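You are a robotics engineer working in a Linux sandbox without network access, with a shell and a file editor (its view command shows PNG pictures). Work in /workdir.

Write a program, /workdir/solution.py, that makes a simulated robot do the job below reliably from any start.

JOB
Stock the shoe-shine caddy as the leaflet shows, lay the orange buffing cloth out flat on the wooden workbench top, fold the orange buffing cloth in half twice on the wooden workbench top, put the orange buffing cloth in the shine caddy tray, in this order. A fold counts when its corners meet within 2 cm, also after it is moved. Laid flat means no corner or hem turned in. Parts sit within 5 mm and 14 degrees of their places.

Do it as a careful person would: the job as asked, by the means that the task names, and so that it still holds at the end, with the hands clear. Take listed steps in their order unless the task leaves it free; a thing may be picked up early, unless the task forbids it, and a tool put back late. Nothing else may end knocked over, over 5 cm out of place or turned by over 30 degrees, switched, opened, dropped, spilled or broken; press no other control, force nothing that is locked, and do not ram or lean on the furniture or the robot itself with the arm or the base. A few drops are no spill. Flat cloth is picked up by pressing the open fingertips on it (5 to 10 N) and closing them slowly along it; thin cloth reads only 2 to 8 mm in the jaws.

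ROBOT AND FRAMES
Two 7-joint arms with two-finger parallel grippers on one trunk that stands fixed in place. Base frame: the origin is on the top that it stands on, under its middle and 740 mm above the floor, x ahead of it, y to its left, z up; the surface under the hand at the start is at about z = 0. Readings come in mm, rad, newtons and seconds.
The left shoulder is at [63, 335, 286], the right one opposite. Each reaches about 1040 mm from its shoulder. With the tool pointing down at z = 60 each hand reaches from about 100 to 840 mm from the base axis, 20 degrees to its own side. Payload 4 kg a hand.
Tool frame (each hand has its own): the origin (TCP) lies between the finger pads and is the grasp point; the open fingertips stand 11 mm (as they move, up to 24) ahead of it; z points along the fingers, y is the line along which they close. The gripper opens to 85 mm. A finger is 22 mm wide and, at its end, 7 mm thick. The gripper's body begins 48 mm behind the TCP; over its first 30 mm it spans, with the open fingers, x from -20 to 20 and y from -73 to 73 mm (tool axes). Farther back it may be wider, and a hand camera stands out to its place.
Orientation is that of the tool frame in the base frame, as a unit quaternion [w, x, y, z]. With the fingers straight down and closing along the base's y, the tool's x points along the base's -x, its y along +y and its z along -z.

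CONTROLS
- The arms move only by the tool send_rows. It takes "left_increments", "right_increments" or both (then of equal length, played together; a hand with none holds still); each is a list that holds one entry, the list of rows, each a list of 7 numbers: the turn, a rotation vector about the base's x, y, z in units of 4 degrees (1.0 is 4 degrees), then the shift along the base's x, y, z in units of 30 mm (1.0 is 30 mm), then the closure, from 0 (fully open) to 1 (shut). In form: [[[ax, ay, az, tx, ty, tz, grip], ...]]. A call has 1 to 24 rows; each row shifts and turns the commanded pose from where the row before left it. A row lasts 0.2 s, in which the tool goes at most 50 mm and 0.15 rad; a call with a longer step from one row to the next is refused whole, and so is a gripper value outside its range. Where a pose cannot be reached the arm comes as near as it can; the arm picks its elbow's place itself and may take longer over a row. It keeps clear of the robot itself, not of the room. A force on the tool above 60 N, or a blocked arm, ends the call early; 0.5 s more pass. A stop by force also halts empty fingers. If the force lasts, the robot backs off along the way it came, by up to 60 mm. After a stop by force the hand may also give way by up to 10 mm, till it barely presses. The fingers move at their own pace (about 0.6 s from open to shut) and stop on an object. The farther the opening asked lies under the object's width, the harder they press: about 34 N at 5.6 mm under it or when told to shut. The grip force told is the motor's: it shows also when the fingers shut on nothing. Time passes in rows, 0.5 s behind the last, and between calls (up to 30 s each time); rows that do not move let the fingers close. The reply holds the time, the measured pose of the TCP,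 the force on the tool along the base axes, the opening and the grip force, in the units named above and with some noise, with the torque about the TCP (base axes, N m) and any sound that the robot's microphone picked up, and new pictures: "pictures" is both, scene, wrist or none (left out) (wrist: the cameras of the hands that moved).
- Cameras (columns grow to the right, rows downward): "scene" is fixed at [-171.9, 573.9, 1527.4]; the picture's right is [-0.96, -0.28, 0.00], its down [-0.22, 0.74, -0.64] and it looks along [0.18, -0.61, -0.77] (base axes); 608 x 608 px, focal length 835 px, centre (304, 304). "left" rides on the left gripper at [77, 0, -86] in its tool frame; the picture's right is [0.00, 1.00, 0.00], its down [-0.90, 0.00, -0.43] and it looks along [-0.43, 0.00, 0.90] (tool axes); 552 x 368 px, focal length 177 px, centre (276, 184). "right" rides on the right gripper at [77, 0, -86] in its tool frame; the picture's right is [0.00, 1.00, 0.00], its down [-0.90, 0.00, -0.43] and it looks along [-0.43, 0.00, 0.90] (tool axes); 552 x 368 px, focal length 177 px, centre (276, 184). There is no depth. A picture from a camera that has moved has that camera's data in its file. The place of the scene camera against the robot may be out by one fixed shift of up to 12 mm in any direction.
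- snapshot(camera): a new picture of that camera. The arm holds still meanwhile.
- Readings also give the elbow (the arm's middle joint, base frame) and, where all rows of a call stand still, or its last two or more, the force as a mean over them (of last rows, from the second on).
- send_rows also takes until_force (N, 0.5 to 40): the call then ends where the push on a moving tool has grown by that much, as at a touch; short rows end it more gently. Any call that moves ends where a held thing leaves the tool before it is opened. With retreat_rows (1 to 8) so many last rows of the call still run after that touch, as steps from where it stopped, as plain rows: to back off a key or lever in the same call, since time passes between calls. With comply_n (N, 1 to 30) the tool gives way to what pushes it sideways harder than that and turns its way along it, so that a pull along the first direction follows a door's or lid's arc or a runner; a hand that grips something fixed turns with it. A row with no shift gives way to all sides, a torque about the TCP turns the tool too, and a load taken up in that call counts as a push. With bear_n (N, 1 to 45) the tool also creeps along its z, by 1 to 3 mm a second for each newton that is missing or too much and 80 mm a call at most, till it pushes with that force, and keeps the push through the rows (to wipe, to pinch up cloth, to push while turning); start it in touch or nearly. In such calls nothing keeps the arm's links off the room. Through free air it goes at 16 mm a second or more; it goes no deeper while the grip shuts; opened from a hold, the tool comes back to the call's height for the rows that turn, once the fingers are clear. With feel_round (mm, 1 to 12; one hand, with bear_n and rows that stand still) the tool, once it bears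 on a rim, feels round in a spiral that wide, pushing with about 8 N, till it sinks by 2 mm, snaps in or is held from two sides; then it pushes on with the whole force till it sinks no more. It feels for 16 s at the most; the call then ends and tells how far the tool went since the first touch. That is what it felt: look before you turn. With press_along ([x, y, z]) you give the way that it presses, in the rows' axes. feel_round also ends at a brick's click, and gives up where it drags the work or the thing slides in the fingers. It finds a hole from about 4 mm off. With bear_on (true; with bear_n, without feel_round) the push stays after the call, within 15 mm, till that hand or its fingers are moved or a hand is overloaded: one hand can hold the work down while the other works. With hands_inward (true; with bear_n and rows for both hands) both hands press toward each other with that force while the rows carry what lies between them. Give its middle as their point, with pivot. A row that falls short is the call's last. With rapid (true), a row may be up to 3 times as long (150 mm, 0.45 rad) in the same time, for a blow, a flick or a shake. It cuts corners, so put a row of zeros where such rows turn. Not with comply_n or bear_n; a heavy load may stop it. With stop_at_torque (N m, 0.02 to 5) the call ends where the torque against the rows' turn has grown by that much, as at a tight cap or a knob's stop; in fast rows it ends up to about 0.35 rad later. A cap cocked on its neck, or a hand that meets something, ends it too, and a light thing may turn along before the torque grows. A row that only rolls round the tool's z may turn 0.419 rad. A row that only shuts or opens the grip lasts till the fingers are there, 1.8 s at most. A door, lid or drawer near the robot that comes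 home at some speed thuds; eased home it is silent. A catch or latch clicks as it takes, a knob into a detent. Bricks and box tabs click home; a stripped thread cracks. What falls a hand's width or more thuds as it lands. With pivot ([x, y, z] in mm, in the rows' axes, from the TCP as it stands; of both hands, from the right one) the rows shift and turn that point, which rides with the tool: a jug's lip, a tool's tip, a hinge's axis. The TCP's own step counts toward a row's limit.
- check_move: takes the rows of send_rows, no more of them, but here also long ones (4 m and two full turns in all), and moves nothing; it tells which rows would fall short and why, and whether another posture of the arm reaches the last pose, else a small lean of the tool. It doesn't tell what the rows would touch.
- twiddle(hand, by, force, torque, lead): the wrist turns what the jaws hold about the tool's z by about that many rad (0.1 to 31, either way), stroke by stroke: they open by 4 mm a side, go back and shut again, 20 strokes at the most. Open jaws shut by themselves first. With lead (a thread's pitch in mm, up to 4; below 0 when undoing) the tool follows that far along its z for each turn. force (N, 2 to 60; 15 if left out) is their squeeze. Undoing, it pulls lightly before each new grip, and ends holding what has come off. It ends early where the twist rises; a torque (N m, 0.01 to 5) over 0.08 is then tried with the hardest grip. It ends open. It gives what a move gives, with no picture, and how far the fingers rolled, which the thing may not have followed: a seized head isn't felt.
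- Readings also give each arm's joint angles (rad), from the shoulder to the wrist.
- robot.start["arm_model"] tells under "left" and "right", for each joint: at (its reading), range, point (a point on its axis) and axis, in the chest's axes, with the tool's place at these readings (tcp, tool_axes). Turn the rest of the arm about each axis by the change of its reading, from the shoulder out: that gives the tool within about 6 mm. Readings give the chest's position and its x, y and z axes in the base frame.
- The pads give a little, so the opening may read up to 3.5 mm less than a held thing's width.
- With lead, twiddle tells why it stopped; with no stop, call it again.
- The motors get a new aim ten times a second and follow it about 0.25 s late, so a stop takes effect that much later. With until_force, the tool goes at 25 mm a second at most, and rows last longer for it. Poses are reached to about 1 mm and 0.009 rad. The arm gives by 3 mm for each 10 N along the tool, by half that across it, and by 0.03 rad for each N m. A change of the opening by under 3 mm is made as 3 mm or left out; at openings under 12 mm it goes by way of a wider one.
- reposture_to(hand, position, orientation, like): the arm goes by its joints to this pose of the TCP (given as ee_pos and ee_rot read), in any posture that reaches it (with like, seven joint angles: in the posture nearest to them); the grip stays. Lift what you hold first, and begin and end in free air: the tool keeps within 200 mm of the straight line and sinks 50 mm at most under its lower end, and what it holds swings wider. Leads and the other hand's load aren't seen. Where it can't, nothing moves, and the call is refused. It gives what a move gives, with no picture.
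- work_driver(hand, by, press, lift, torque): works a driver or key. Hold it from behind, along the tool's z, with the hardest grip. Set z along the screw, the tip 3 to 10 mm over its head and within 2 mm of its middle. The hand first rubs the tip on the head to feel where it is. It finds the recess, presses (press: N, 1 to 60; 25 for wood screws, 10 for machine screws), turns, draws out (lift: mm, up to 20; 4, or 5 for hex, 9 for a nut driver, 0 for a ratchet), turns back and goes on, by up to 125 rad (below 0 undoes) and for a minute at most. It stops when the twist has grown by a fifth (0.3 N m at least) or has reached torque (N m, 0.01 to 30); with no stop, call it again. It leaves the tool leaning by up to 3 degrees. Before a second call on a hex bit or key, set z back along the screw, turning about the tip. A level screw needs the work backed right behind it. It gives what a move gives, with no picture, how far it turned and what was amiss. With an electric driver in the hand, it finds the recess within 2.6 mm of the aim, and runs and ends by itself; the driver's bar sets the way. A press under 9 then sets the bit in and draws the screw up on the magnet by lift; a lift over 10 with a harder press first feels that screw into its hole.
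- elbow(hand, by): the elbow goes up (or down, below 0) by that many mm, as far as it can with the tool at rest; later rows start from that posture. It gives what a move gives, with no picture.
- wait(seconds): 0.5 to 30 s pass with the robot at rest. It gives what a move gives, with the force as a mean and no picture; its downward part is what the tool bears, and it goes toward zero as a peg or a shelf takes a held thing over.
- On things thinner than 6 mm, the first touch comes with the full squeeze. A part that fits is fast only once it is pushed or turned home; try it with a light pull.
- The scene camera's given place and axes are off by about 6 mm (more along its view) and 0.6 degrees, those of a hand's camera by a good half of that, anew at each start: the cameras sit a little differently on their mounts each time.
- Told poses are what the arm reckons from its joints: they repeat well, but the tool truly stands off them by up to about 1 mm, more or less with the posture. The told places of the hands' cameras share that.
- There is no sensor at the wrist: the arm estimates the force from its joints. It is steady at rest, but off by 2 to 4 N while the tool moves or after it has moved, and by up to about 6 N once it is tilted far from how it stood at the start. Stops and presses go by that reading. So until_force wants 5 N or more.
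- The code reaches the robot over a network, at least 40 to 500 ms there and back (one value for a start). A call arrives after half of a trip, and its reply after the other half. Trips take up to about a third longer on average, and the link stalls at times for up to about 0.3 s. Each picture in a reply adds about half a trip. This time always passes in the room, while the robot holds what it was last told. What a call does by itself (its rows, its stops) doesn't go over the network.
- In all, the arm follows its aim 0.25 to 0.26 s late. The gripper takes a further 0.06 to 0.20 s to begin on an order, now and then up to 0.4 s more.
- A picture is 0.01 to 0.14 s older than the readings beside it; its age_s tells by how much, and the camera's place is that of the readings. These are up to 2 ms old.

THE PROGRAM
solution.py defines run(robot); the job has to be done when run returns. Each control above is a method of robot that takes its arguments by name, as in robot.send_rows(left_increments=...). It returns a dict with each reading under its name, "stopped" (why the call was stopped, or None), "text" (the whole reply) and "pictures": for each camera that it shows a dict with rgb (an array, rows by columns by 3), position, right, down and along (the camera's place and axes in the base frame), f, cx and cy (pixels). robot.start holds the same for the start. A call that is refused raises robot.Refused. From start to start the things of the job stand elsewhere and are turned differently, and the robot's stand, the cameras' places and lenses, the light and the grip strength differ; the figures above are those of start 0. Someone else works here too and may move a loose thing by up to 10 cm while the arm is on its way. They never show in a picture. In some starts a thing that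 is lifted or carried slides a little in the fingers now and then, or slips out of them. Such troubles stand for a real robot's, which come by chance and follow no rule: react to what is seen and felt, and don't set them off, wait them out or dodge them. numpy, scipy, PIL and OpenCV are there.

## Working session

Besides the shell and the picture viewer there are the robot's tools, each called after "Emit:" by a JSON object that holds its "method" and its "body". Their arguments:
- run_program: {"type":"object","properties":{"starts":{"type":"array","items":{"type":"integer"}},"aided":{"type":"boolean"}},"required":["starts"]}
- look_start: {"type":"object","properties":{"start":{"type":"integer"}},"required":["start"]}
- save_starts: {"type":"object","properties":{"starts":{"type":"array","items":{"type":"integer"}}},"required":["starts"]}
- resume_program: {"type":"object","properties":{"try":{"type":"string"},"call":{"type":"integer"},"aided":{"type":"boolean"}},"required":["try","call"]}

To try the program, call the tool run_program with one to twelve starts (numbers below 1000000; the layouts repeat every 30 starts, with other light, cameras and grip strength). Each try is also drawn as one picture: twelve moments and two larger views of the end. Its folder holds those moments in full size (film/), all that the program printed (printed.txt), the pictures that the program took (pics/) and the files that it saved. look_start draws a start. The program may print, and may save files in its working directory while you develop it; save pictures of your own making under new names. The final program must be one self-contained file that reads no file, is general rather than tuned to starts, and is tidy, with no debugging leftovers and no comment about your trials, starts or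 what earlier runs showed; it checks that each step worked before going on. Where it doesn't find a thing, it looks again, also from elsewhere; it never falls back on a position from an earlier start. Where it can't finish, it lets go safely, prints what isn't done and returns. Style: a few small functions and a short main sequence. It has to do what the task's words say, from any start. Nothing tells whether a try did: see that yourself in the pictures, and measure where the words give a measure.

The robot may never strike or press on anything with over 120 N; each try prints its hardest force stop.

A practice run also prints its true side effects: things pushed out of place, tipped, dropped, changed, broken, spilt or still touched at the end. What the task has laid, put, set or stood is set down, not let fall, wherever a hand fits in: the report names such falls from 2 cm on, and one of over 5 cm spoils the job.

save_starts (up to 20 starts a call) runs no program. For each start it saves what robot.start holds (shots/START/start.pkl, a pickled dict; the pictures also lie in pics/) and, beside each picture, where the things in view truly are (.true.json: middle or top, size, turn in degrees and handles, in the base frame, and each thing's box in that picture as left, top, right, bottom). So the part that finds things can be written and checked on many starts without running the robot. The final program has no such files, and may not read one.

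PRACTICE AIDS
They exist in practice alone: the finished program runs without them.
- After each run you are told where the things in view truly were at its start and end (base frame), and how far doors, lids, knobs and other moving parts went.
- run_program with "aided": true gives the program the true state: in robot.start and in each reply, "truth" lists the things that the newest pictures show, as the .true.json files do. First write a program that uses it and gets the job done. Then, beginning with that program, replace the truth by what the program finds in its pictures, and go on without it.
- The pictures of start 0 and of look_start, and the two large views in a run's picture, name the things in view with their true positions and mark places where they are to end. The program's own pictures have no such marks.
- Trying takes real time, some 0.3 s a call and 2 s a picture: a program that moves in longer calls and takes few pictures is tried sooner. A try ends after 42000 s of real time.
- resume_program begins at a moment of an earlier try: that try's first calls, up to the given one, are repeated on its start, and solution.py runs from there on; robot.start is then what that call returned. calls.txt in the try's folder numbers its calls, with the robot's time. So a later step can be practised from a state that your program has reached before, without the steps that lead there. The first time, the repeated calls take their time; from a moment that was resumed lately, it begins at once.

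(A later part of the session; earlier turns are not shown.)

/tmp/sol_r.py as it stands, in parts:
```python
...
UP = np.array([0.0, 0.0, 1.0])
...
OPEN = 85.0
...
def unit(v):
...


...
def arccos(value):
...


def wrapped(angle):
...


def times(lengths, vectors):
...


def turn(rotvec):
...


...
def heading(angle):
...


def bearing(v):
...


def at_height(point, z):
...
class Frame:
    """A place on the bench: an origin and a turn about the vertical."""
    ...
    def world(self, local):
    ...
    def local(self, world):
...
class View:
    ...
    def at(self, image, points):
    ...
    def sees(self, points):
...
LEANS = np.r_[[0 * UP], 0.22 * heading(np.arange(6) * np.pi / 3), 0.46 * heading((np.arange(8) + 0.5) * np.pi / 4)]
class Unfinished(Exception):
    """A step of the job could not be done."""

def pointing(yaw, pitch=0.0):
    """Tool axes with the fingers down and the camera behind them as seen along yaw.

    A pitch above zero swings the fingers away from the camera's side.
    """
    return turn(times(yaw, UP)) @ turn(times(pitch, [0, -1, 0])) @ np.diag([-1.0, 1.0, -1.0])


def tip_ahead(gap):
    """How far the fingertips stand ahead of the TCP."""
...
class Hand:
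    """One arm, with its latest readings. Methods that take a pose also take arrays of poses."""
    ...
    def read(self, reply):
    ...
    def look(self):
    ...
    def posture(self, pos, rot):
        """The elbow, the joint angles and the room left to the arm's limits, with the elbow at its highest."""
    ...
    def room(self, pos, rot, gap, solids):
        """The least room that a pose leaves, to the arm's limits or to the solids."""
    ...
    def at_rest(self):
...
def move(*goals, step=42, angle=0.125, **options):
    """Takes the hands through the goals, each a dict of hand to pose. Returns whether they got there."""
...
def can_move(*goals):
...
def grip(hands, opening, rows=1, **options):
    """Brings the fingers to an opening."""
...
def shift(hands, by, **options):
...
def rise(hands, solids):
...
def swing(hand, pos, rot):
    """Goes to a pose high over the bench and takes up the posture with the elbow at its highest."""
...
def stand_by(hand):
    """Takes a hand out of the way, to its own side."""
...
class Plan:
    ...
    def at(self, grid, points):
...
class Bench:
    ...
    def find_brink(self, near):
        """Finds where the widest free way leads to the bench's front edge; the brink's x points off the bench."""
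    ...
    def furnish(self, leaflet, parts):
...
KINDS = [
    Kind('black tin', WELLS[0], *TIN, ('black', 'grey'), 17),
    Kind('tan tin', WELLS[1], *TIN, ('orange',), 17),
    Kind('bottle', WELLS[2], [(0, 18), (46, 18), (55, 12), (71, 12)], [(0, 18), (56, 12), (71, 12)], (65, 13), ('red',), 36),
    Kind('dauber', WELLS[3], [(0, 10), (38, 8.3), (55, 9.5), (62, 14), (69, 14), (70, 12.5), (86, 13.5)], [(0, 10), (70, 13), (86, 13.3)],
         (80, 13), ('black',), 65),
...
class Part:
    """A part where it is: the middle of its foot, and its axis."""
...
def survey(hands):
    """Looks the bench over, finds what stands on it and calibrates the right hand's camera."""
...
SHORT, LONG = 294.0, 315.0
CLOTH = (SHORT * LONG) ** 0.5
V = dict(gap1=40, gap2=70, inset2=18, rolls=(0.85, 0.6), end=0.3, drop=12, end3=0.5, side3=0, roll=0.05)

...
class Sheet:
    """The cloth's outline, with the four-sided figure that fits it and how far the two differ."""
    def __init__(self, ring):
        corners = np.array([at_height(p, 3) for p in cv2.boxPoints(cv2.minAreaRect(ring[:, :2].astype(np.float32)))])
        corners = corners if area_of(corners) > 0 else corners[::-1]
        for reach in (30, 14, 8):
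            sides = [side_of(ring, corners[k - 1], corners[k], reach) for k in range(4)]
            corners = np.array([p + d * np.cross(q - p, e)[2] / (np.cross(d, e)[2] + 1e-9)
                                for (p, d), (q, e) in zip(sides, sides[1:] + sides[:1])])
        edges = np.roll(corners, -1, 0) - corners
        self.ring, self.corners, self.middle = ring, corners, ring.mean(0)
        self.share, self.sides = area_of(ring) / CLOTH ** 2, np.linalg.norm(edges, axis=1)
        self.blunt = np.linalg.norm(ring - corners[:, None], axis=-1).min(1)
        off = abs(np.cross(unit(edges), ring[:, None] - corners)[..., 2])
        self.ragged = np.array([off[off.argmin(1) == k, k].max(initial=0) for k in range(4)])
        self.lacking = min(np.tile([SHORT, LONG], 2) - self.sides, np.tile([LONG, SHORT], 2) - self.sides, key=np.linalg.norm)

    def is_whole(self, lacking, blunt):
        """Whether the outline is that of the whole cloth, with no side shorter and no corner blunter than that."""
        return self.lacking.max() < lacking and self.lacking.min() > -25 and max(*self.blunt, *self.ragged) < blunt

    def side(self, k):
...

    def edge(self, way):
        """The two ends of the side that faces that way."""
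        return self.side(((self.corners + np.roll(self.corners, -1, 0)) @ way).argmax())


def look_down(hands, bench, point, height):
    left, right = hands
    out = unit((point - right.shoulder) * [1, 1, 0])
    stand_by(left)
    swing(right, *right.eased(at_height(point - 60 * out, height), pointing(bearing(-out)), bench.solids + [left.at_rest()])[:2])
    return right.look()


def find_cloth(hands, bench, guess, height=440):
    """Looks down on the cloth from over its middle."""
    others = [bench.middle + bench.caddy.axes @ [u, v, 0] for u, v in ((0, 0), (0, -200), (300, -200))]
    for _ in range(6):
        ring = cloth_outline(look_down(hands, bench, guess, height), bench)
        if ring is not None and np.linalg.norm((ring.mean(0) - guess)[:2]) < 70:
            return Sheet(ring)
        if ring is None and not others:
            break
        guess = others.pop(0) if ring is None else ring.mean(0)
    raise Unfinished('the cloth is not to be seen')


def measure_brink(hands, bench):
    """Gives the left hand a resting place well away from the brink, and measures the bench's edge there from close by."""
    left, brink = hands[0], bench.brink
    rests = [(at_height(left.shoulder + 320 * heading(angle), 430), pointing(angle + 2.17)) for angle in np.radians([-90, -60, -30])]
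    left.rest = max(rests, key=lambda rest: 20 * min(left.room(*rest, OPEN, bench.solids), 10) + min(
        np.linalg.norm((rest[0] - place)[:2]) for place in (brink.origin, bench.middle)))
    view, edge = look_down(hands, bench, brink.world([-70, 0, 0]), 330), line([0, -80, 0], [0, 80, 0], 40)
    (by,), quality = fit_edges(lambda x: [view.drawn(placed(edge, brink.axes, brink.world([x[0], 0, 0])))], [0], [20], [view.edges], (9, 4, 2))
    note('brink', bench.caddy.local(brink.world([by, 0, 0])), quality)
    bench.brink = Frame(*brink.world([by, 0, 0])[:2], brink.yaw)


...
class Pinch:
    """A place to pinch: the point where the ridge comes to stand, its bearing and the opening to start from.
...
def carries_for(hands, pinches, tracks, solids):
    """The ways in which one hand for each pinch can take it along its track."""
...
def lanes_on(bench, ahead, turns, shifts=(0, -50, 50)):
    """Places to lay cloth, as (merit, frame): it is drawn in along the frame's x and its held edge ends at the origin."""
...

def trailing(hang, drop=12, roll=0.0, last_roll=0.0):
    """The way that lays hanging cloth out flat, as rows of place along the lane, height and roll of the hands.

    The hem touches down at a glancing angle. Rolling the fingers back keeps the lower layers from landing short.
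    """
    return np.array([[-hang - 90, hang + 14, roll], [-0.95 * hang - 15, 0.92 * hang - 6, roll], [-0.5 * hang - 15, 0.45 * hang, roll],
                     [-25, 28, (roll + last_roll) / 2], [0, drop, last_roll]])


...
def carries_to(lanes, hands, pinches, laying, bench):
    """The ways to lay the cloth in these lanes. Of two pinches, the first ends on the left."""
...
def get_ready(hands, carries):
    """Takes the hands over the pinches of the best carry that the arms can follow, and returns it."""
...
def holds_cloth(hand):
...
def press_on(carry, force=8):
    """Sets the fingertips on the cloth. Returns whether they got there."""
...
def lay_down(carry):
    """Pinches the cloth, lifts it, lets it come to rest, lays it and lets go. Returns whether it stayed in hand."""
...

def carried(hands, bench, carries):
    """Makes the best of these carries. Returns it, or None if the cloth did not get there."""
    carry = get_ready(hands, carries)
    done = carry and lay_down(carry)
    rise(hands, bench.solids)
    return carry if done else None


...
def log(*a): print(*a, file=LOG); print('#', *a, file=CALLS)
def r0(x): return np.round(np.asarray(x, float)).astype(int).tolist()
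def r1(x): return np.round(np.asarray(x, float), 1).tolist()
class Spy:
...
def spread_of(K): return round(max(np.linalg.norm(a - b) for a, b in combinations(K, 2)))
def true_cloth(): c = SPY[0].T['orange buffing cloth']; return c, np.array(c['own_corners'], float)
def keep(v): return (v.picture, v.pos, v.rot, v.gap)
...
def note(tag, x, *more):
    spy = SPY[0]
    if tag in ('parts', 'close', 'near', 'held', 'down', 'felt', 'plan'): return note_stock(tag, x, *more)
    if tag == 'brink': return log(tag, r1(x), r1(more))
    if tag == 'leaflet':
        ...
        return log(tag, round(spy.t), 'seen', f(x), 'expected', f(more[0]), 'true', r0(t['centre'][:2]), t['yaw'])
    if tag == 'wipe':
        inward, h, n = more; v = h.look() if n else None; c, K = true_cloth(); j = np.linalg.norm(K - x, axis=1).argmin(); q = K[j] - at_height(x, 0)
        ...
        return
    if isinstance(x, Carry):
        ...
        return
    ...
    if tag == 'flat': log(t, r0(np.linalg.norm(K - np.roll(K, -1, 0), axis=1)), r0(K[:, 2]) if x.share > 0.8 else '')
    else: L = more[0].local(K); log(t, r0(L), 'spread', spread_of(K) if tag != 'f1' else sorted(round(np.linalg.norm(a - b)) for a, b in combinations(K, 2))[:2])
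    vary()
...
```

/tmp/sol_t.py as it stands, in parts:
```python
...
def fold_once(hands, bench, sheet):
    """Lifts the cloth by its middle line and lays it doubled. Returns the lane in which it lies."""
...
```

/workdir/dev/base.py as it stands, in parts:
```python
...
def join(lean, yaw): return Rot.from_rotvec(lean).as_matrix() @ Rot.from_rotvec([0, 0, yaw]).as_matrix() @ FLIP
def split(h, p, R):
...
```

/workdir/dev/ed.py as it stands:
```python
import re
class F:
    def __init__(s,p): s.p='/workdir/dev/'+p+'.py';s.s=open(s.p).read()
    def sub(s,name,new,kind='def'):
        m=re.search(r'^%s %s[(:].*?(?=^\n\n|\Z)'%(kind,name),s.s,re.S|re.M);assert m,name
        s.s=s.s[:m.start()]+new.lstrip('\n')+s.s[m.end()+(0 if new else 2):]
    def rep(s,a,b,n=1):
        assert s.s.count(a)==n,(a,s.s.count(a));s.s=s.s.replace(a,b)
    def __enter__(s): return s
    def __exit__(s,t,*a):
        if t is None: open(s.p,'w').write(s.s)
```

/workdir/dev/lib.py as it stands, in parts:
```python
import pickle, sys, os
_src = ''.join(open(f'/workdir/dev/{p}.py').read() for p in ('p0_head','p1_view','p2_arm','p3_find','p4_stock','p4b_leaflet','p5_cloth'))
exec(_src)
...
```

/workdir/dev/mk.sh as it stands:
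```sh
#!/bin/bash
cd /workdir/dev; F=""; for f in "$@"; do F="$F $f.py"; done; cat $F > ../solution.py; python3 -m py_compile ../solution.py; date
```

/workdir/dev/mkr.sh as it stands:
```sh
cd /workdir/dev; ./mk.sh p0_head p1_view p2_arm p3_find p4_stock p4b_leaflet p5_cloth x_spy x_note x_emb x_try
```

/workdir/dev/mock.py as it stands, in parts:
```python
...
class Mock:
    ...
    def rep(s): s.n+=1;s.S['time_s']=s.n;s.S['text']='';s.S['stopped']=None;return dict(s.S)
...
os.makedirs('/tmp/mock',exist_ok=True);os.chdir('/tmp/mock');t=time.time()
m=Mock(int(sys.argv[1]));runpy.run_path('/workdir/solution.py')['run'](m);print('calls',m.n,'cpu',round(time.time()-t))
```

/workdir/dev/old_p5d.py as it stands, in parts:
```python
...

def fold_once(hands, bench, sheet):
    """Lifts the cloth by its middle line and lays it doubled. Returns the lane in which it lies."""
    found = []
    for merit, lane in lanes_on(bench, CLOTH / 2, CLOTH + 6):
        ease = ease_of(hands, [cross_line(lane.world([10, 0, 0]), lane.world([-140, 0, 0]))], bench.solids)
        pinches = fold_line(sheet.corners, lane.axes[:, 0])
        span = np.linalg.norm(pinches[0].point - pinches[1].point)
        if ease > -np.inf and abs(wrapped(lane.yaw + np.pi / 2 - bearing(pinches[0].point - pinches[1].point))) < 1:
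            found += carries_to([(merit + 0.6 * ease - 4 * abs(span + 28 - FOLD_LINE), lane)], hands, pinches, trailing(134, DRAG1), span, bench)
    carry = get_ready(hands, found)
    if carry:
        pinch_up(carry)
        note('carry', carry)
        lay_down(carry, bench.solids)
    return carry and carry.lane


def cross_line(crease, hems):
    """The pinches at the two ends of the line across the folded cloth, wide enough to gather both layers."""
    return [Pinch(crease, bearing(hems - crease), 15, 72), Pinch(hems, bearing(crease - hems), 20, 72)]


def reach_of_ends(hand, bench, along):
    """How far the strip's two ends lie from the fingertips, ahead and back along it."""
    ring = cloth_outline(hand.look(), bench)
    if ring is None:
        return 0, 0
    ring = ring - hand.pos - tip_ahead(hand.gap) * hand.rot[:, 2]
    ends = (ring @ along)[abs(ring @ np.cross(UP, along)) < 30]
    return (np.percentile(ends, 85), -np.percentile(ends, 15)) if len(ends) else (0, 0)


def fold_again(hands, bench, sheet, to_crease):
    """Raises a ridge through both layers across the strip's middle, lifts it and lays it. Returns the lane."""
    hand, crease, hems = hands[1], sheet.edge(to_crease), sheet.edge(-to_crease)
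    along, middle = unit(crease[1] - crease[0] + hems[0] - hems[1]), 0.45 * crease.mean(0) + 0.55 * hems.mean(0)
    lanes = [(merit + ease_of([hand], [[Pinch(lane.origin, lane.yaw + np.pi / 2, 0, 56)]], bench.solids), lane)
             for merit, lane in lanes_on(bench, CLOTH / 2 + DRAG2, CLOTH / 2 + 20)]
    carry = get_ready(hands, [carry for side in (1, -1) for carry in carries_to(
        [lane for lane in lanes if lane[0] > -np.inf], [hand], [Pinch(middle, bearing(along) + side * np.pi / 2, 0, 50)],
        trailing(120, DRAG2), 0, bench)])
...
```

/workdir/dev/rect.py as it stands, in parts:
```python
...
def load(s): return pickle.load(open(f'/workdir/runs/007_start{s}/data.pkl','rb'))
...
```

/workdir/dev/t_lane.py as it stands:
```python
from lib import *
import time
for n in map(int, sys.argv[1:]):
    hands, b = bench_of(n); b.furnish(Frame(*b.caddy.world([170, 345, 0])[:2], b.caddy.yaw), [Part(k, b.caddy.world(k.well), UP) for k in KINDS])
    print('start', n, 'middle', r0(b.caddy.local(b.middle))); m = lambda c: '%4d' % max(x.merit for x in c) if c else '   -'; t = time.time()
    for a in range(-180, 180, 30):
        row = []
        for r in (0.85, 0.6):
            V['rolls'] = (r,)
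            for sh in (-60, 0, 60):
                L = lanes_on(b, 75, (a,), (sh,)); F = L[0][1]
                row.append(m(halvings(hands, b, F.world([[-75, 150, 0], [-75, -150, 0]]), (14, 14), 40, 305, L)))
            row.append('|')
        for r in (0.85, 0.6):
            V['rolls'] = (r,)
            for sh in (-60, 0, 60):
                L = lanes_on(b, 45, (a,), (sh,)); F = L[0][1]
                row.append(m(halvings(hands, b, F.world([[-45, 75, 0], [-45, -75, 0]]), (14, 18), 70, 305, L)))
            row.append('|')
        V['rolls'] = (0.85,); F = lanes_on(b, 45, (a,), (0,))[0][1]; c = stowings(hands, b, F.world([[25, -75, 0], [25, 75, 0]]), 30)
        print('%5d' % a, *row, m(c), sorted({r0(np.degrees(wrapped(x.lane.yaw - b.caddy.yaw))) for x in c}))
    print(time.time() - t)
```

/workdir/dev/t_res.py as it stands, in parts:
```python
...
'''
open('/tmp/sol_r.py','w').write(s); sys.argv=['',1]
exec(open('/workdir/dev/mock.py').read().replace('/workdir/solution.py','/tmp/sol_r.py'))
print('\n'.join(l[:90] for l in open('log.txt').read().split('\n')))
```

View /workdir/view/a.jpg

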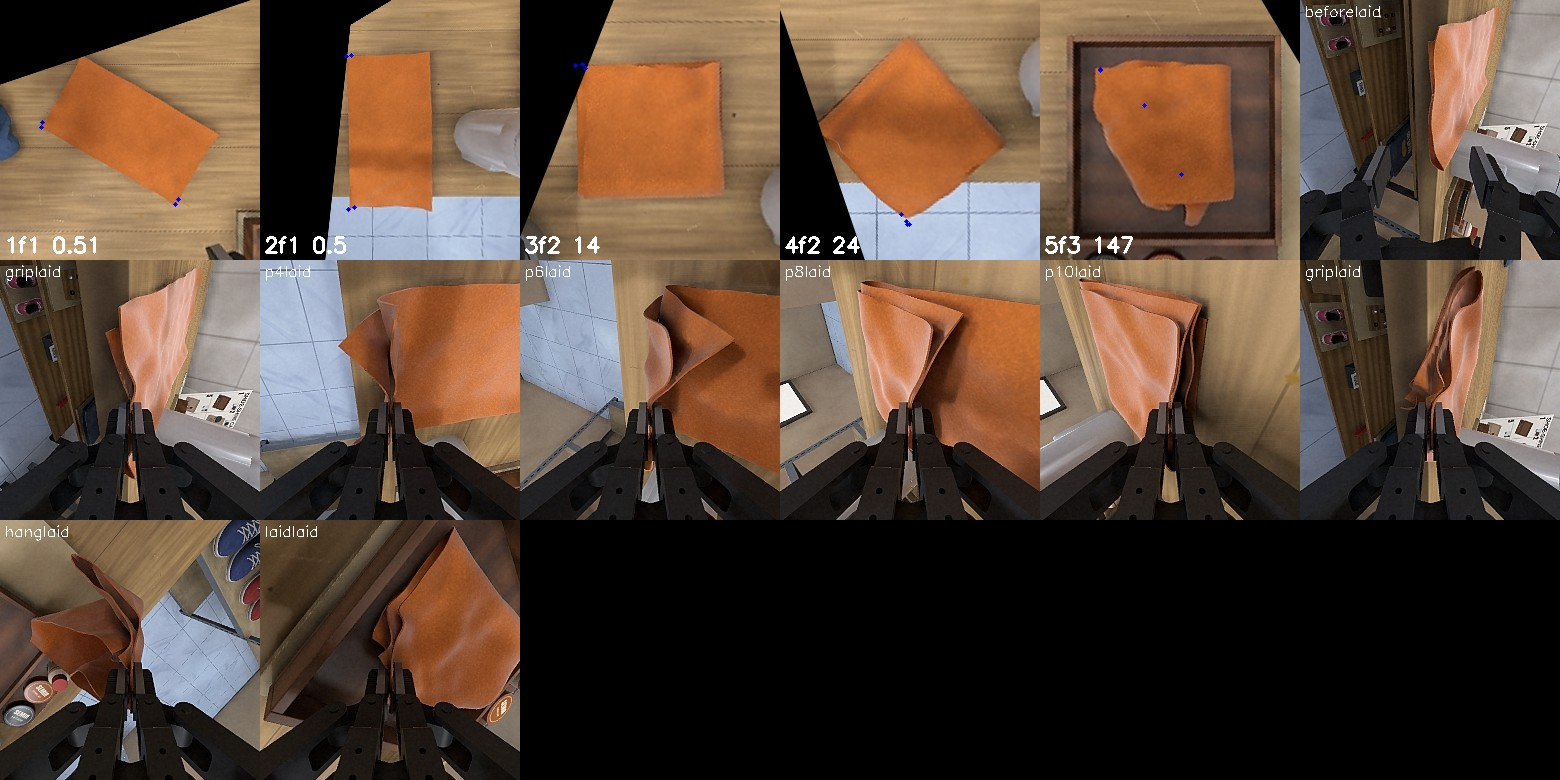

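```bash
cd /workdir; grep -n -A16 "slide \['left'\] 133" runs/054_start9/moves.txt | cut -c1-150;  grep -A16 "before" runs/054_start9/moves.txt | grep -v 'snap\|^#' | cut -c1-150; cat dev/kin.py | head -30; python3 -c "
import pickle;s=pickle.load(open('shots/1/start.pkl','rb'));print(s['arm_model']['left']['range'],s['arm_model']['right']['range'])"
```

```text
59:# slide ['left'] 133
60-46 847.7 press_on<slide send   l[141.5, -164.5, 27.6] F[0, -1, 0] g70.5 q[1.3, 0.9, -0.0, 1.5, -0.1, 1.0, 2.6]
61-47 849.1 press_on<slide send {'bear_n': 7}  l[140.2, -164.4, 20.3] F[0, 0, 6] g70.9 q[1.3, 0.9, -0.0, 1.5, -0.1, 0.9, 2.6]
62-48 851.9 slide<trial send {'bear_n': 6}  l[142.1, -164.8, 20.3] F[-1, 0, 8] g70.9 q[1.3, 0.9, 0.0, 1.6, -0.3, 0.8, 2.2]
63-49 854.6 slide<trial send {'bear_n': 6}  l[143.5, -161.8, 20.6] F[0, -2, 4] g70.9 q[1.3, 0.8, 0.1, 1.7, -0.5, 0.7, 1.8]
64-50 857.3 slide<trial send {'bear_n': 6}  l[142.3, -161.2, 20.3] F[2, -2, 7] g70.9 q[1.4, 0.8, 0.2, 1.8, -0.6, 0.5, 1.4]
65-51 860.0 slide<trial send {'bear_n': 6}  l[139.8, -160.7, 20.2] F[2, -1, 8] g71.2 q[1.6, 0.8, 0.4, 1.9, -0.8, 0.4, 0.9]
66-52 861.5 slide<trial send {'bear_n': 6}  l[90.5, -158.6, 20.4] F[4, -1, 6] g70.9 q[1.8, 0.8, 0.4, 1.9, -0.8, 0.4, 0.8]
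67-53 862.9 slide<trial send {'bear_n': 6}  l[42.2, -160.3, 20.3] F[4, 0, 6] g70.9 q[1.9, 0.8, 0.4, 1.9, -0.8, 0.4, 0.7]
68-#   ! 865.0 the left forearm leant on something, up to 18 N
69-54 865.0 slide<trial send {'bear_n': 6}  l[-5.0, -159.2, 20.7] F[2, 0, 3] g70.9 q[1.9, 0.7, 0.3, 1.9, -0.5, 0.3, 0.3]
70-#   ! 866.5 the left forearm leant on something, up to 17 N
71-55 866.5 slide<trial send   l[-8.9, -157.7, 48.5] F[0, -1, 0] g70.5 q[1.9, 0.7, 0.3, 1.9, -0.4, 0.4, 0.2]
72-56 869.2 rise<trial send   l[-8.7, -158.5, 308.7] F[1, 1, 1] g70.5 q[2.1, 0.3, 0.5, 1.5, -0.2, 1.1, 0.0]
73-57 874.1 swing<stand_by repo   l[337.5, 169.5, 429.3] F[1, -1, 0] g70.5 q[0.7, 0.0, 0.1, 1.5, -0.0, 1.7, 1.0]
74-58 880.6 swing<look_down repo   r[21.0, -221.2, 309.8] F[0, -1, -2] g13.7 q[1.7, -0.3, -0.0, 2.1, -0.1, 1.5, 0.2]
75-59 880.6 look<look_down snap {'camera': 'right'} 
27 804.5 trial<run send   r[-88.1, -160.8, 13.3] F[1, -1, 0] g60.4 q[2.7, 1.2, 0.0, 1.7, 0.3, 1.4, -1.4]
28 812.1 trial<run send   r[-88.5, -160.8, 13.4] F[0, 0, 2] g2.9 q[2.7, 1.2, 0.0, 1.7, 0.3, 1.4, -1.4]
30 816.4 trial<run send   r[-37.3, -160.1, 74.5] F[1, 0, -2] g2.9 q[2.0, 0.4, -0.2, 2.4, 0.2, 0.6, -0.8]
32 819.7 trial<run send   r[30.8, -158.5, 87.7] F[0, -3, -2] g2.9 q[0.7, 0.5, -0.6, 2.4, -0.2, 0.6, 0.6]
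34 822.3 trial<run send   r[130.4, -158.0, 50.1] F[-1, -4, -1] g2.9 q[0.3, 0.9, -0.5, 2.1, -0.0, 0.9, 0.9]
36 824.2 trial<run send   r[215.8, -155.7, 31.7] F[0, -6, -2] g2.9 q[0.3, 1.0, -0.4, 1.9, 0.1, 1.1, 0.9]
import numpy as np, pickle
from scipy.spatial.transform import Rotation as Rot
from scipy.optimize import least_squares
exec(open('/workdir/dev/base.py').read())
st=pickle.load(open('/workdir/shots/0/start.pkl','rb'))
AM=st['arm_model']; CH=np.array([0,0,285.8])
def fk(h,q,pts=False):
    m=AM[h]; R=np.eye(3); t=np.zeros(3); P=[];A=[]
    for a,p,d in zip(m['axis'],m['point'],np.array(q)-m['at']):
        a=np.array(a);p=np.array(p)
        P.append(R@p+t+CH);A.append(R@a)
        r=Rot.from_rotvec(a*d).as_matrix()
        t=R@(p-r@p)+t; R=R@r
    p=R@np.array(m['tcp'])+t+CH; Q=R@np.array(m['tool_axes']).T
    return (p,Q,np.array(P),np.array(A)) if pts else (p,Q)
def ik(h,p,Q,q0=None):
    m=AM[h]; rg=np.array(m['range']); q0=np.array(m['at'] if q0 is None else q0)
    def f(q):
        a,B=fk(h,q); return np.r_[a-p,200*Rot.from_matrix(B@Q.T).as_rotvec(),(q[2])*0.5]
    r=least_squares(f,np.clip(q0,rg[:,0]+.01,rg[:,1]-.01),bounds=(rg[:,0],rg[:,1]))
    return r.x,np.linalg.norm(r.fun[:6])
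if __name__=='__main__':
    print(fk('right',[-1.031, 0.049, 0.281, 2.424, -0.023, 0.67, -1.813],True))
    for y in(-462,-525,-580,-622):
      for tilt in(0,10,20,30,40):
        q,e=ik('right',np.array([37,y,50]),down(-90,-tilt),[-1.5,0.1,0,2.3,0,0.7,0]); print(y,tilt,q.round(2),round(e,1))
[[-3.05433, 3.05433], [-2.19911, 2.19911], [-3.05433, 3.05433], [0.03491, 2.53073], [-3.05433, 3.05433], [-2.04204, 2.04204], [-3.05433, 3.05433]] [[-3.05433, 3.05433], [-2.19911, 2.19911], [-3.05433, 3.05433], [0.03491, 2.53073], [-3.05433, 3.05433], [-2.04204, 2.04204], [-3.05433, 3.05433]]
```

```bash
cd /workdir/dev; python3 - <<'EOF'
from ed import F
with F('p5_cloth') as f:
    f.rep("V = dict(gap1=40, gap2=70, inset2=18, rolls=(0.85, 0.6), end=0.3, drop=12, end3=0.5, side3=0, roll=0.05)", "V = dict(gap1=40, rolls=(0.6, 0.3, 0), roll=0.05, tip=32)")
    f.sub('look_down', '''
def look_down(hands, bench, point, height):
    """Takes a picture with the right hand's camera that high over the point."""
    left, right = hands
    turns = np.arange(-2, 3) * np.pi / 4
    rot = turn(LEANS)[:, None] @ pointing(bearing(right.shoulder - point) + turns)
    pos = at_height(point, height) - rot @ [60, 0, -86]
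    merit = np.minimum(right.room(pos, rot, OPEN, bench.solids + [left.at_rest()]), 20) * 3
    best = np.unravel_index((merit - 100 * abs(rot[..., 2, 0]) - 20 * abs(rot[..., 2, 1]) - 4 * abs(turns)).argmax(), merit.shape)
    stand_by(left)
    swing(right, pos[best], rot[best])
    return right.look()
''')
    f.rep("def find_cloth(hands, bench, guess, height=440):", "def find_cloth(hands, bench, guess, height=525):")
    f.rep("brink.world([-70, 0, 0]), 330)", "brink.world([-40, 0, 0]), 420)")
    f.rep('''    def edge(self, way):
        """The two ends of the side that faces that way."""
        return self.side(((self.corners + np.roll(self.corners, -1, 0)) @ way).argmax())
''', '''    def axis(self, way):
        """The back and the front end of the middle line or diagonal that points that way."""
        lines = [(ends[k - 2], ends[k]) for ends in (self.corners, (self.corners + np.roll(self.corners, 1, 0)) / 2) for k in range(4)]
        return max(lines, key=lambda ends: unit(ends[1] - ends[0]) @ way)
''')
    f.rep('''        self.lacking = min(np.tile([SHORT, LONG], 2) - self.sides, np.tile([LONG, SHORT], 2) - self.sides, key=np.linalg.norm)

    def is_whole(self, lacking, blunt):
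        """Whether the outline is that of the whole cloth, with no side shorter and no corner blunter than that."""
        return self.lacking.max() < lacking and self.lacking.min() > -25 and max(*self.blunt, *self.ragged) < blunt
''', '''        self.lacking = self.short_of([SHORT, LONG])

    def short_of(self, size):
        return min((np.tile(pair, 2) - self.sides for pair in permutations(size)), key=np.linalg.norm)

    def fits(self, size, under, over, blunt):
        """Whether the outline is a rectangle of that size, with no side farther under or over it and no corner blunter."""
        return -over < self.short_of(size).min() and self.short_of(size).max() < under and max(*self.blunt, *self.ragged) < blunt

    def is_whole(self, lacking, blunt):
        return self.fits([SHORT, LONG], lacking, 25, blunt)
''')
    f.s = f.s[:f.s.index('def carried(')] + '''def fold_once(hands, bench, sheet):
    """Lifts the cloth by the ends of a middle line and lays it down doubled. Returns the strip and the way its hems face."""
    lanes = [(merit - 40 * abs(lane.axes[:, 0] @ bench.brink.axes[:, 0]), lane) for merit, lane in lanes_on(bench, 75, range(0, 360, 30), (0, -60))]
    carries = []
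    for k, roll in product(range(4), V['rolls']):
        ends = sheet.side(k).mean(0), sheet.side(k - 2).mean(0)
        pinches = [Pinch(end + 14 * unit(other - end), bearing(other - end), V['gap1']) for end, other in permutations(ends)]
        laying = trailing((sheet.sides[k] - V['gap1']) / 2 + 6, 12, roll)
        for carry in carries_to([(merit + 150 * roll, lane) for merit, lane in lanes], hands, pinches, laying, bench):
            carry.size, carry.info = [sheet.sides[[k, k - 2]].mean() / 2, np.linalg.norm(ends[0] - ends[1])], dict(roll=roll)
            carries.append(carry)
    carry = get_ready(hands, carries)
    require(carry and lay_down(carry), 'the cloth did not stay in hand for its first fold')
    rise(hands, bench.solids)
    strip = find_cloth(hands, bench, carry.lane.world([-65, 0, 0]))
    note('f1', strip, carry.lane)
    require(strip.fits(carry.size, 16, 14, 14), 'the corners of the first fold do not meet')
    return strip, -carry.lane.axes[:, 0]


# ---------------------------------------------------------------- at the bench's edge

# Rows of the fingertips' place and the hand's roll.
TAKING = [(40, 0, 240, 0.1), (80, 0, 100, 0.8), (60, 0, 10, 1.4), (0, 0, 4, 1.4)]
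FOLDING = [(0, 0, 14, 1.15), (-8, 0, 26, 0.8), (-33, 0, 52, 0.2), (-55, 0, 66, -0.15), (-85, 0, 66, -0.5), (-125, 0, 50, -0.8),
           (-180, 0, 34, -0.8)]
LIFTING = [(0, 0, 14, 1.15), (-8, 0, 50, 0.9), (-55, 0, 160, 0.4), (-110, 0, 330, 0)]
STOWING = [(-300, -45, 340, 0.3), (-270, -40, 245, 0.4), (-200, -30, 210, 0.55), (-110, -8, 125, 0.75), (-30, 0, 62, 0.85),
           (0, 0, 47, 0.85)]


def slides(hands, bench, middle, out, stations):
    """The ways to press on the middle of folded cloth and slide it through stations, each a place by the brink and a turn."""
    pinch = Pinch(middle, bearing(out) + np.pi / 2, 70, level=4)
    stations = [(*bench.brink.local(middle)[:2], 0)] + stations
    x, y, turns = np.concatenate([np.linspace(a, b, 4)[1:] for a, b in zip(stations, stations[1:])]).T
    points = bench.brink.world(np.c_[x, y, 0 * x + pinch.point[2]])
    return carries_for(hands, [pinch], [(points, turns, 0 * points)], bench.solids)


def slide(carry):
    (hand, (pos, rot)), = carry.poses.items()
    if press_on(carry, 7):
        for place, axes in zip(pos[2:], rot[2:]):
            move({hand: (at_height(place, hand.pos[2]), axes)}, step=14, angle=0.06, bear_n=6)
    shift([hand], 30 * UP, step=10)
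    return rot[-1] @ rot[1].T


def bring_to_brink(hands, bench, sheet, out, overhang):
    """Turns and slides folded cloth till the side or corner that points that way overhangs the bench's edge.

    Returns the frame in which to grip it, the cloth's length behind the grip and its length in the grip.
    """
    brink, length = bench.brink, 0
    for _ in range(7):
        back, front = sheet.axis(out)
        out, length = unit(front - back), np.linalg.norm(front - back) if brink.local(front)[0] < 0 or not length else length
        angle, (x, y, _) = wrapped(brink.yaw - bearing(out)), brink.local(back + length * out)
        if abs(angle) < 0.1 and abs(x - overhang) < 5 and abs(y) < 8:
            return Frame(*(back + (length + 4 - x) * out)[:2], bearing(out)), length + 4 - x, x - 4
        middle = back + length / 2 * out
        halt = max(brink.local(middle)[0], -200 - length / 2)
        ways = [[(halt, 0, angle), (overhang - length / 2, 0, angle)]] if abs(angle) < 0.4 else []
        ways += [[(min(halt, limit), 0, share * angle)] for share in (1, 0.5) for limit in (-180, -260, -340)]
        carry = next(filter(None, (get_ready(hands, slides(hands, bench, middle, out, way)) for way in ways)), None)
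        require(carry, 'the folded cloth is out of reach')
        out = slide(carry) @ out
        rise(hands, bench.solids)
        (pos, _), = carry.at(-1).values()
        sheet = find_cloth(hands, bench, pos, 180 + length)
        note('slid', sheet, brink)
    raise Unfinished('the folded cloth does not slide to the edge of the bench')


def rolled(frame, rows, facing, pitch=0.0):
    """The poses for rows of the fingertips' place in the frame and of the roll that points them back along its x."""
    rows = np.array(rows, float)
    rots = turn(times(rows[:, 3], frame.axes[:, 1])) @ pointing(frame.yaw + facing * np.pi / 2, pitch)
    return list(zip(frame.world(rows[:, :3]) - tip_ahead(0) * rots[..., 2], rots))


def ease_of(hand, poses, solids):
    pos, rot = (np.array(values) for values in zip(*poses))
    return min(hand.room(pos, rot, 10, solids).min(), 15) - 15 * max(abs(hand.posture(pos, rot)[1][:, 6]).max(), 2)


def follow(hand, poses, **options):
    return move(*({hand: pose} for pose in poses), **options)


def take_by_faces(hand, way):
    """Grips the cloth that overhangs the bench, if the arm can follow the whole way."""
    hand.opening = OPEN
    return (swing(hand, *way[0]) and can_move(*({hand: pose} for pose in way[1:])) and follow(hand, way[1:len(TAKING)], step=20)
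            and grip([hand], 0, 6) and holds_cloth(hand))


def slip_out(hand, solids):
    grip([hand], 16, 3)
    shift([hand], -45 * hand.rot[:, 2], step=8)
    rise([hand], solids)


def fold_again(hands, bench, strip, hems):
    """Takes one end of the strip at the bench's edge and lays it on the other. Returns the packet and the way its loose corners face."""
    right, along = hands[1], np.cross(UP, hems)
    frame, behind, depth = bring_to_brink(hands, bench, strip, along * np.sign(along @ bench.brink.axes[:, 0] + 0.01), 25)
    rows = TAKING + FOLDING + [(depth - behind - 6, 0, 15, -0.8)]
    way = max((rolled(frame, rows, facing, side * pitch) for pitch in np.arange(0, 0.4, 0.04) for facing, side in product((1, -1), repeat=2)),
              key=lambda poses: ease_of(right, poses, bench.solids))
    require(take_by_faces(right, way) and follow(right, way[len(TAKING):], step=20, angle=0.06), 'the second fold did not come off')
    note('at', 'f2', bench.brink)
    slip_out(right, bench.solids)
    packet = find_cloth(hands, bench, frame.world([75 - behind, 0, 0]), 400)
    note('f2', packet, bench.brink)
    require(packet.fits([SHORT / 2, LONG / 2], 20, 18, 14), 'the corners of the second fold do not meet')
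    return packet, frame.axes @ [-1, -np.sign(along @ bench.brink.axes[:, 0] + 0.01), 0]


def stow(hands, bench, packet, tips):
    """Takes the four loose corners together at the bench's edge, and trails the packet into the tray along a diagonal."""
    right, tray = hands[1], bench.caddy.world([0, 36, 0])
    frame, behind, depth = bring_to_brink(hands, bench, packet, tips, V['tip'])
    lanes = [Frame(*(tray + (behind - depth) / 2 * heading(yaw))[:2], yaw) for yaw in bench.caddy.yaw + np.radians([135, 45, -135, -45])]
    up, down = max(((rolled(frame, TAKING + LIFTING, facing), rolled(lane, STOWING, facing)) for lane in lanes for facing in (1, -1)),
                   key=lambda ways: sum(ease_of(right, poses, bench.solids) for poses in ways))
    halfway = right.shoulder + 300 * heading(np.mean([bearing(pos - right.shoulder) for pos, _ in (up[-1], down[0])]))
    require(take_by_faces(right, up), 'the folded cloth could not be gripped')
    note('at', 'grip', bench.brink)
    require(follow(right, up[len(TAKING):], step=20)
            and swing(right, at_height(halfway, 370), right.way(up[-1], down[0], [0.5])[0][1]) and swing(right, *down[0])
            and follow(right, [down[1]] * 8, step=20) and holds_cloth(right), 'the folded cloth did not get to the tray')
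    note('at', 'hang', lanes[0])
    follow(right, down[2:], step=16)
    note('at', 'laid', lanes[0])
    slip_out(right, bench.solids)
    packet = find_cloth(hands, bench, tray, 400)
    note('f3', packet, lanes[0])
    require(packet.fits([SHORT / 2, LONG / 2], 20, 18, 14), 'the cloth does not lie neatly in the tray')
'''
    f.rep('''def trailing(hang, drop=12, roll=0.0, last_roll=0.0):''', 'def trailing(hang, drop, roll=0.0):')
    f.rep("[-25, 28, (roll + last_roll) / 2], [0, drop, last_roll]])", "[-25, 28, roll], [0, drop, roll]])")
with F('p2_arm') as f:
    f.rep('''def pointing(''', '''def require(done, otherwise):
    if not done:
        raise Unfinished(otherwise)


def pointing(''')
with F('x_note') as f:
    f.rep("    if tag == 'wipe':", """    if tag == 'at':
        h = CTX['hands'][1]; v = h.look(); K = true_cloth()[1]; DATA.append(dict(tag='at', stage=x, t=spy.t, K=K, views=[keep(v)]))
        return log('  at', x, r0(more[0].local(h.pos + 24 * h.rot[:, 2])), r0(more[0].local(K)), spread_of(K), h.gap)
    if tag == 'wipe':""")
    f.rep("spread_of(K) if tag != 'f1' else", "spread_of(K) if x.share < 0.4 else")
EOF
cat > x_try.py <<'EOF'
def trial(spy, hands, bench):
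    bench.find_brink(-207); measure_brink(hands, bench)
    sheet = find_cloth(hands, bench, bench.middle); note('f1', sheet, bench.brink); STAGE[0] = 'f2'
    hems = unit(at_height(true_cloth()[1].mean(0) - sheet.middle, 0))
    stow(hands, bench, *fold_again(hands, bench, sheet, hems))
EOF
cat > t_fold.py <<'EOF'
# mock run of fold_once, fold_again, stow with an ideal cloth: python3 t_fold.py N [yaw]
import sys
s=''.join(open(f'/workdir/dev/{p}.py').read() for p in 'p0_head p1_view p2_arm p3_find p4_stock p4b_leaflet p5_cloth x_spy'.split())+'''
import time
C={}
def note(tag,x,*a):
    if tag=='carry': print(' carry',[h.side for h in x.poses],r0(C['b'].caddy.local(x.lane.origin)),r0(np.degrees(wrapped(x.lane.yaw-C['b'].caddy.yaw))),x.info,round(x.merit)); C['K']=x.lane.world([[-140,-147,3],[14,-147,3],[14,147,3],[-140,147,3]]); x.size=[157,294]
    if tag=='at': print(' at',x,r0(C['b'].caddy.local(C['h'][1].pos)),r1(C['h'][1].posture(C['h'][1].pos,C['h'][1].rot)[1]))
    if tag=='at' and x=='f2': C['K']=a[0].world([[-269,-77,3],[-124,-77,3],[-124,77,3],[-269,77,3]])
_slide=slide
def slide(c):
    R=_slide(c); (h,(p,r)),=c.poses.items(); t=p+16*r[...,2]; C['K']=(C['K']-t[1]*[1,1,0])@R.T+t[-1]*[1,1,0]; print(' slide',h.side,r0(C['b'].brink.local(t[-1])),r0(np.degrees(bearing(R[:,0]))),round(c.merit),'lean',r1(arccos(-r[1,2,2]))); return R
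_take=take_by_faces
def take_by_faces(h,way): print(' take',r0(h.room(*map(np.array,zip(*way)),10,C['b'].solids)),r1(way[3][1][:,[0,2]].T@C['b'].brink.axes)); return _take(h,way)
def find_cloth(h,b,g,height=525):
    v=look_down(h,b,g,height); K=C['K']; print('  look',r0(h[1].room(v.pos,v.rot,85,b.solids)),r1(v.rot[2]),v.sees(K.mean(0)+1.1*(K-K.mean(0))))
    return Sheet(np.concatenate([np.linspace(K[k-1],K[k],120,endpoint=False) for k in range(4)]))
def run(robot):
    spy=Spy(robot); hands=[Hand(spy,s) for s in ('left','right')]; b=survey(hands); C.update(b=b,h=hands)
    b.furnish(Frame(*b.caddy.world([170,345,0])[:2],b.caddy.yaw),[Part(k,b.caddy.world(k.well),UP) for k in KINDS]); b.find_brink(-203); B=b.brink; measure_brink(hands,b); b.brink=B
    C['K']=Frame(*b.middle[:2],b.caddy.yaw+YAW).world([[-157,-147,3],[157,-147,3],[157,147,3],[-157,147,3]]); t=time.process_time()
    r=fold_once(hands,b,find_cloth(hands,b,b.middle)); print('cpu',time.process_time()-t); stow(hands,b,*fold_again(hands,b,*r)); print('cpu',time.process_time()-t)
YAW=%s
''' % (sys.argv[2] if len(sys.argv)>2 else 0)
open('/tmp/sol_r.py','w').write(s)
exec(open('/workdir/dev/mock.py').read().replace('/workdir/solution.py','/tmp/sol_r.py'))
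EOF
python3 t_fold.py 1; python3 t_fold.py 2
```

```text
  look 50 [0.0, 0.0, -1.0] [ True  True  True False]
 carry ['left', 'right'] [-395, 269, 0] 150 {'roll': 0.6} 184
  look 50 [0.0, 0.0, -1.0] [ True  True  True  True]
cpu 14.812174734
 slide right [-347, 0, 13] 30 50 lean 0.0
  look 34 [0.0, 0.0, -1.0] [ True  True  True  True]
 slide left [-122, -2, 13] 0 40 lean 0.2
  look 19 [0.0, 0.0, -1.0] [ True  True  True  True]
 take [22, 40, 29, 55, 40, 8, 16, 12, 19, 40, 41, 42] [[-0.2, -1.0, -0.0], [-1.0, 0.2, -0.2]]
 at f2 [-376, 68, 31] [0.6, 0.9, 0.0, 1.9, -0.0, 1.1, 1.1]
  look 26 [0.0, 0.0, -1.0] [ True  True  True  True]
 slide left [-196, 0, 13] -133 50 lean 0.0
  look 27 [0.0, 0.0, -1.0] [ True  True  True  True]
 slide left [-74, -2, 13] 0 40 lean 0.2
  look 24 [0.0, 0.0, -1.0] [ True  True  True  True]
 take [43, 40, 38, 61, 51, 40, 32, 14] [[-0.0, -1.0, -0.0], [-1.0, 0.0, -0.2]]
 at grip [-372, -231, 8] [2.8, 1.4, 0.0, 1.5, 0.2, 1.6, -1.3]
 at hang [158, -65, 267] [-1.2, 0.1, 0.0, 2.0, 0.1, 0.9, 0.5]
 at laid [-68, 104, 63] [0.1, 0.8, 0.0, 2.2, 0.3, 1.0, -1.1]
  look 21 [0.0, 0.0, -1.0] [False False False False]
cpu 15.533665527
calls 105 cpu 22
  look 50 [0.0, 0.0, -1.0] [ True  True  True  True]
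 carry ['right', 'left'] [-402, 298, 0] 180 {'roll': 0.6} 223
  look 50 [0.0, 0.0, -1.0] [ True  True  True  True]
cpu 11.030421219
 slide right [-122, 3, 12] 0 21 lean 0.4
  look 21 [-0.0, 0.0, -1.0] [ True  True  True  True]
 take [58, 40, 26, 53, 52, 42, 45, 17, 30, 40, 40, 22] [[-0.2, 1.0, -0.0], [-1.0, -0.2, -0.2]]
 at f2 [-234, 68, 31] [0.2, 0.9, 0.0, 1.9, 0.0, 1.1, -1.0]
  look 27 [-0.0, 0.0, -1.0] [ True  True  True  True]
 slide left [-261, 1, 13] -67 24 lean 0.2
  look 24 [0.0, 0.0, -1.0] [ True  True  True  True]
 slide right [-261, 2, 13] -67 40 lean 0.2
  look 24 [0.0, 0.0, -1.0] [ True  True  True  True]
 slide right [-74, 3, 12] 0 13 lean 0.4
  look 27 [-0.0, 0.0, -1.0] [ True  True  True  True]
 take [58, 40, 34, 61, 51, 41, 57, 16] [[-0.0, 1.0, 0.0], [-1.0, -0.0, -0.2]]
 at grip [-239, -231, 8] [-2.0, 1.4, 0.0, 1.5, -0.2, 1.6, 1.3]
 at hang [158, -65, 267] [-0.6, 0.5, 0.0, 1.4, 0.1, 1.0, -2.4]
 at laid [-68, 104, 63] [0.3, 0.8, 0.0, 2.0, 0.9, 1.0, 2.1]
  look 56 [0.0, 0.0, -1.0] [ True False False  True]
cpu 11.761701922
calls 101 cpu 19
```

```bash
cd /workdir/dev; python3 - <<'EOF'
from ed import F
with F('p5_cloth') as f:
    f.rep("rot @ [60, 0, -86]", "rot @ [162 - height / 4, 0, -86]")
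    f.rep("range(0, 360, 30), (0, -60))]", "range(0, 360, 30), (0, -60, -110))]")
EOF
bash mkr.sh
```

```text
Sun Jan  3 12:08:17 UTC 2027
```

Emit:
{"method": "resume_program", "body": {"try": "045_start9", "call": 321, "aided": true}}

```text
start 9: the program ran to its end; ended at 821 s after 34 calls; force stops 0; side effects: none; picture: runs/055_start9/film.png
truly, at the start (base frame, mm): black polish tin middle [36.0, -776.0, 21.0], turned 72.0 degrees; tan polish tin middle [112.0, -725.0, 24.0], turned 175.0 degrees; leather cream bottle middle [215.0, -791.0, 36.0], turned -152.0 degrees; polish dauber middle [221.0, -690.0, 55.0], turned -12.0 degrees; orange buffing cloth middle [212.0, -175.0, 21.0], its own corners [[167.0, -143.0, 1.0], [114.0, -197.0, 26.0], [273.0, -159.0, 8.0], [276.0, -106.0, 2.0]], 23% lying open; wooden workbench top top [340.0, -340.0, 0.0], turned -90.0 degrees; shine caddy tray top [181.0, -535.0, 18.0], turned -90.0 degrees; blue work t-shirt middle [482.0, 143.0, 44.0], its own corners (two of the hem, then the upper outer ends) [[388.0, 135.0, 4.0], [492.0, 161.0, 2.0], [401.0, 14.0, 12.0], [413.0, 202.0, 1.0]], the middle of its top edge [592.0, 111.0, 4.0], 12% lying open; shining board middle [145.0, -590.0, 6.0], turned -90.0 degrees; wooden shine caddy middle [145.0, -535.0, 28.0], turned -90.0 degrees; caddy leaflet middle [494.0, -399.0, 133.0], turned -85.0 degrees
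truly, at the end (base frame, mm): black polish tin middle [34.0, -461.0, 30.0], turned 173.0 degrees; tan polish tin middle [34.0, -524.0, 30.0], turned 157.0 degrees; leather cream bottle middle [34.0, -580.0, 54.0], turned -170.0 degrees; polish dauber middle [34.0, -622.0, 61.0], turned -69.0 degrees; orange buffing cloth middle [61.0, -160.0, 3.0], its own corners [[-85.0, -80.0, -2.0], [207.0, -82.0, 9.0], [209.0, -90.0, 1.0], [-80.0, -91.0, -14.0]], 50% lying open; wooden workbench top top [340.0, -340.0, 0.0], turned -90.0 degrees; shine caddy tray top [181.0, -535.0, 18.0], turned -90.0 degrees; blue work t-shirt middle [482.0, 143.0, 44.0], its own corners (two of the hem, then the upper outer ends) [[388.0, 135.0, 4.0], [492.0, 161.0, 2.0], [401.0, 14.0, 12.0], [413.0, 202.0, 1.0]], the middle of its top edge [592.0, 111.0, 4.0], 12% lying open
```

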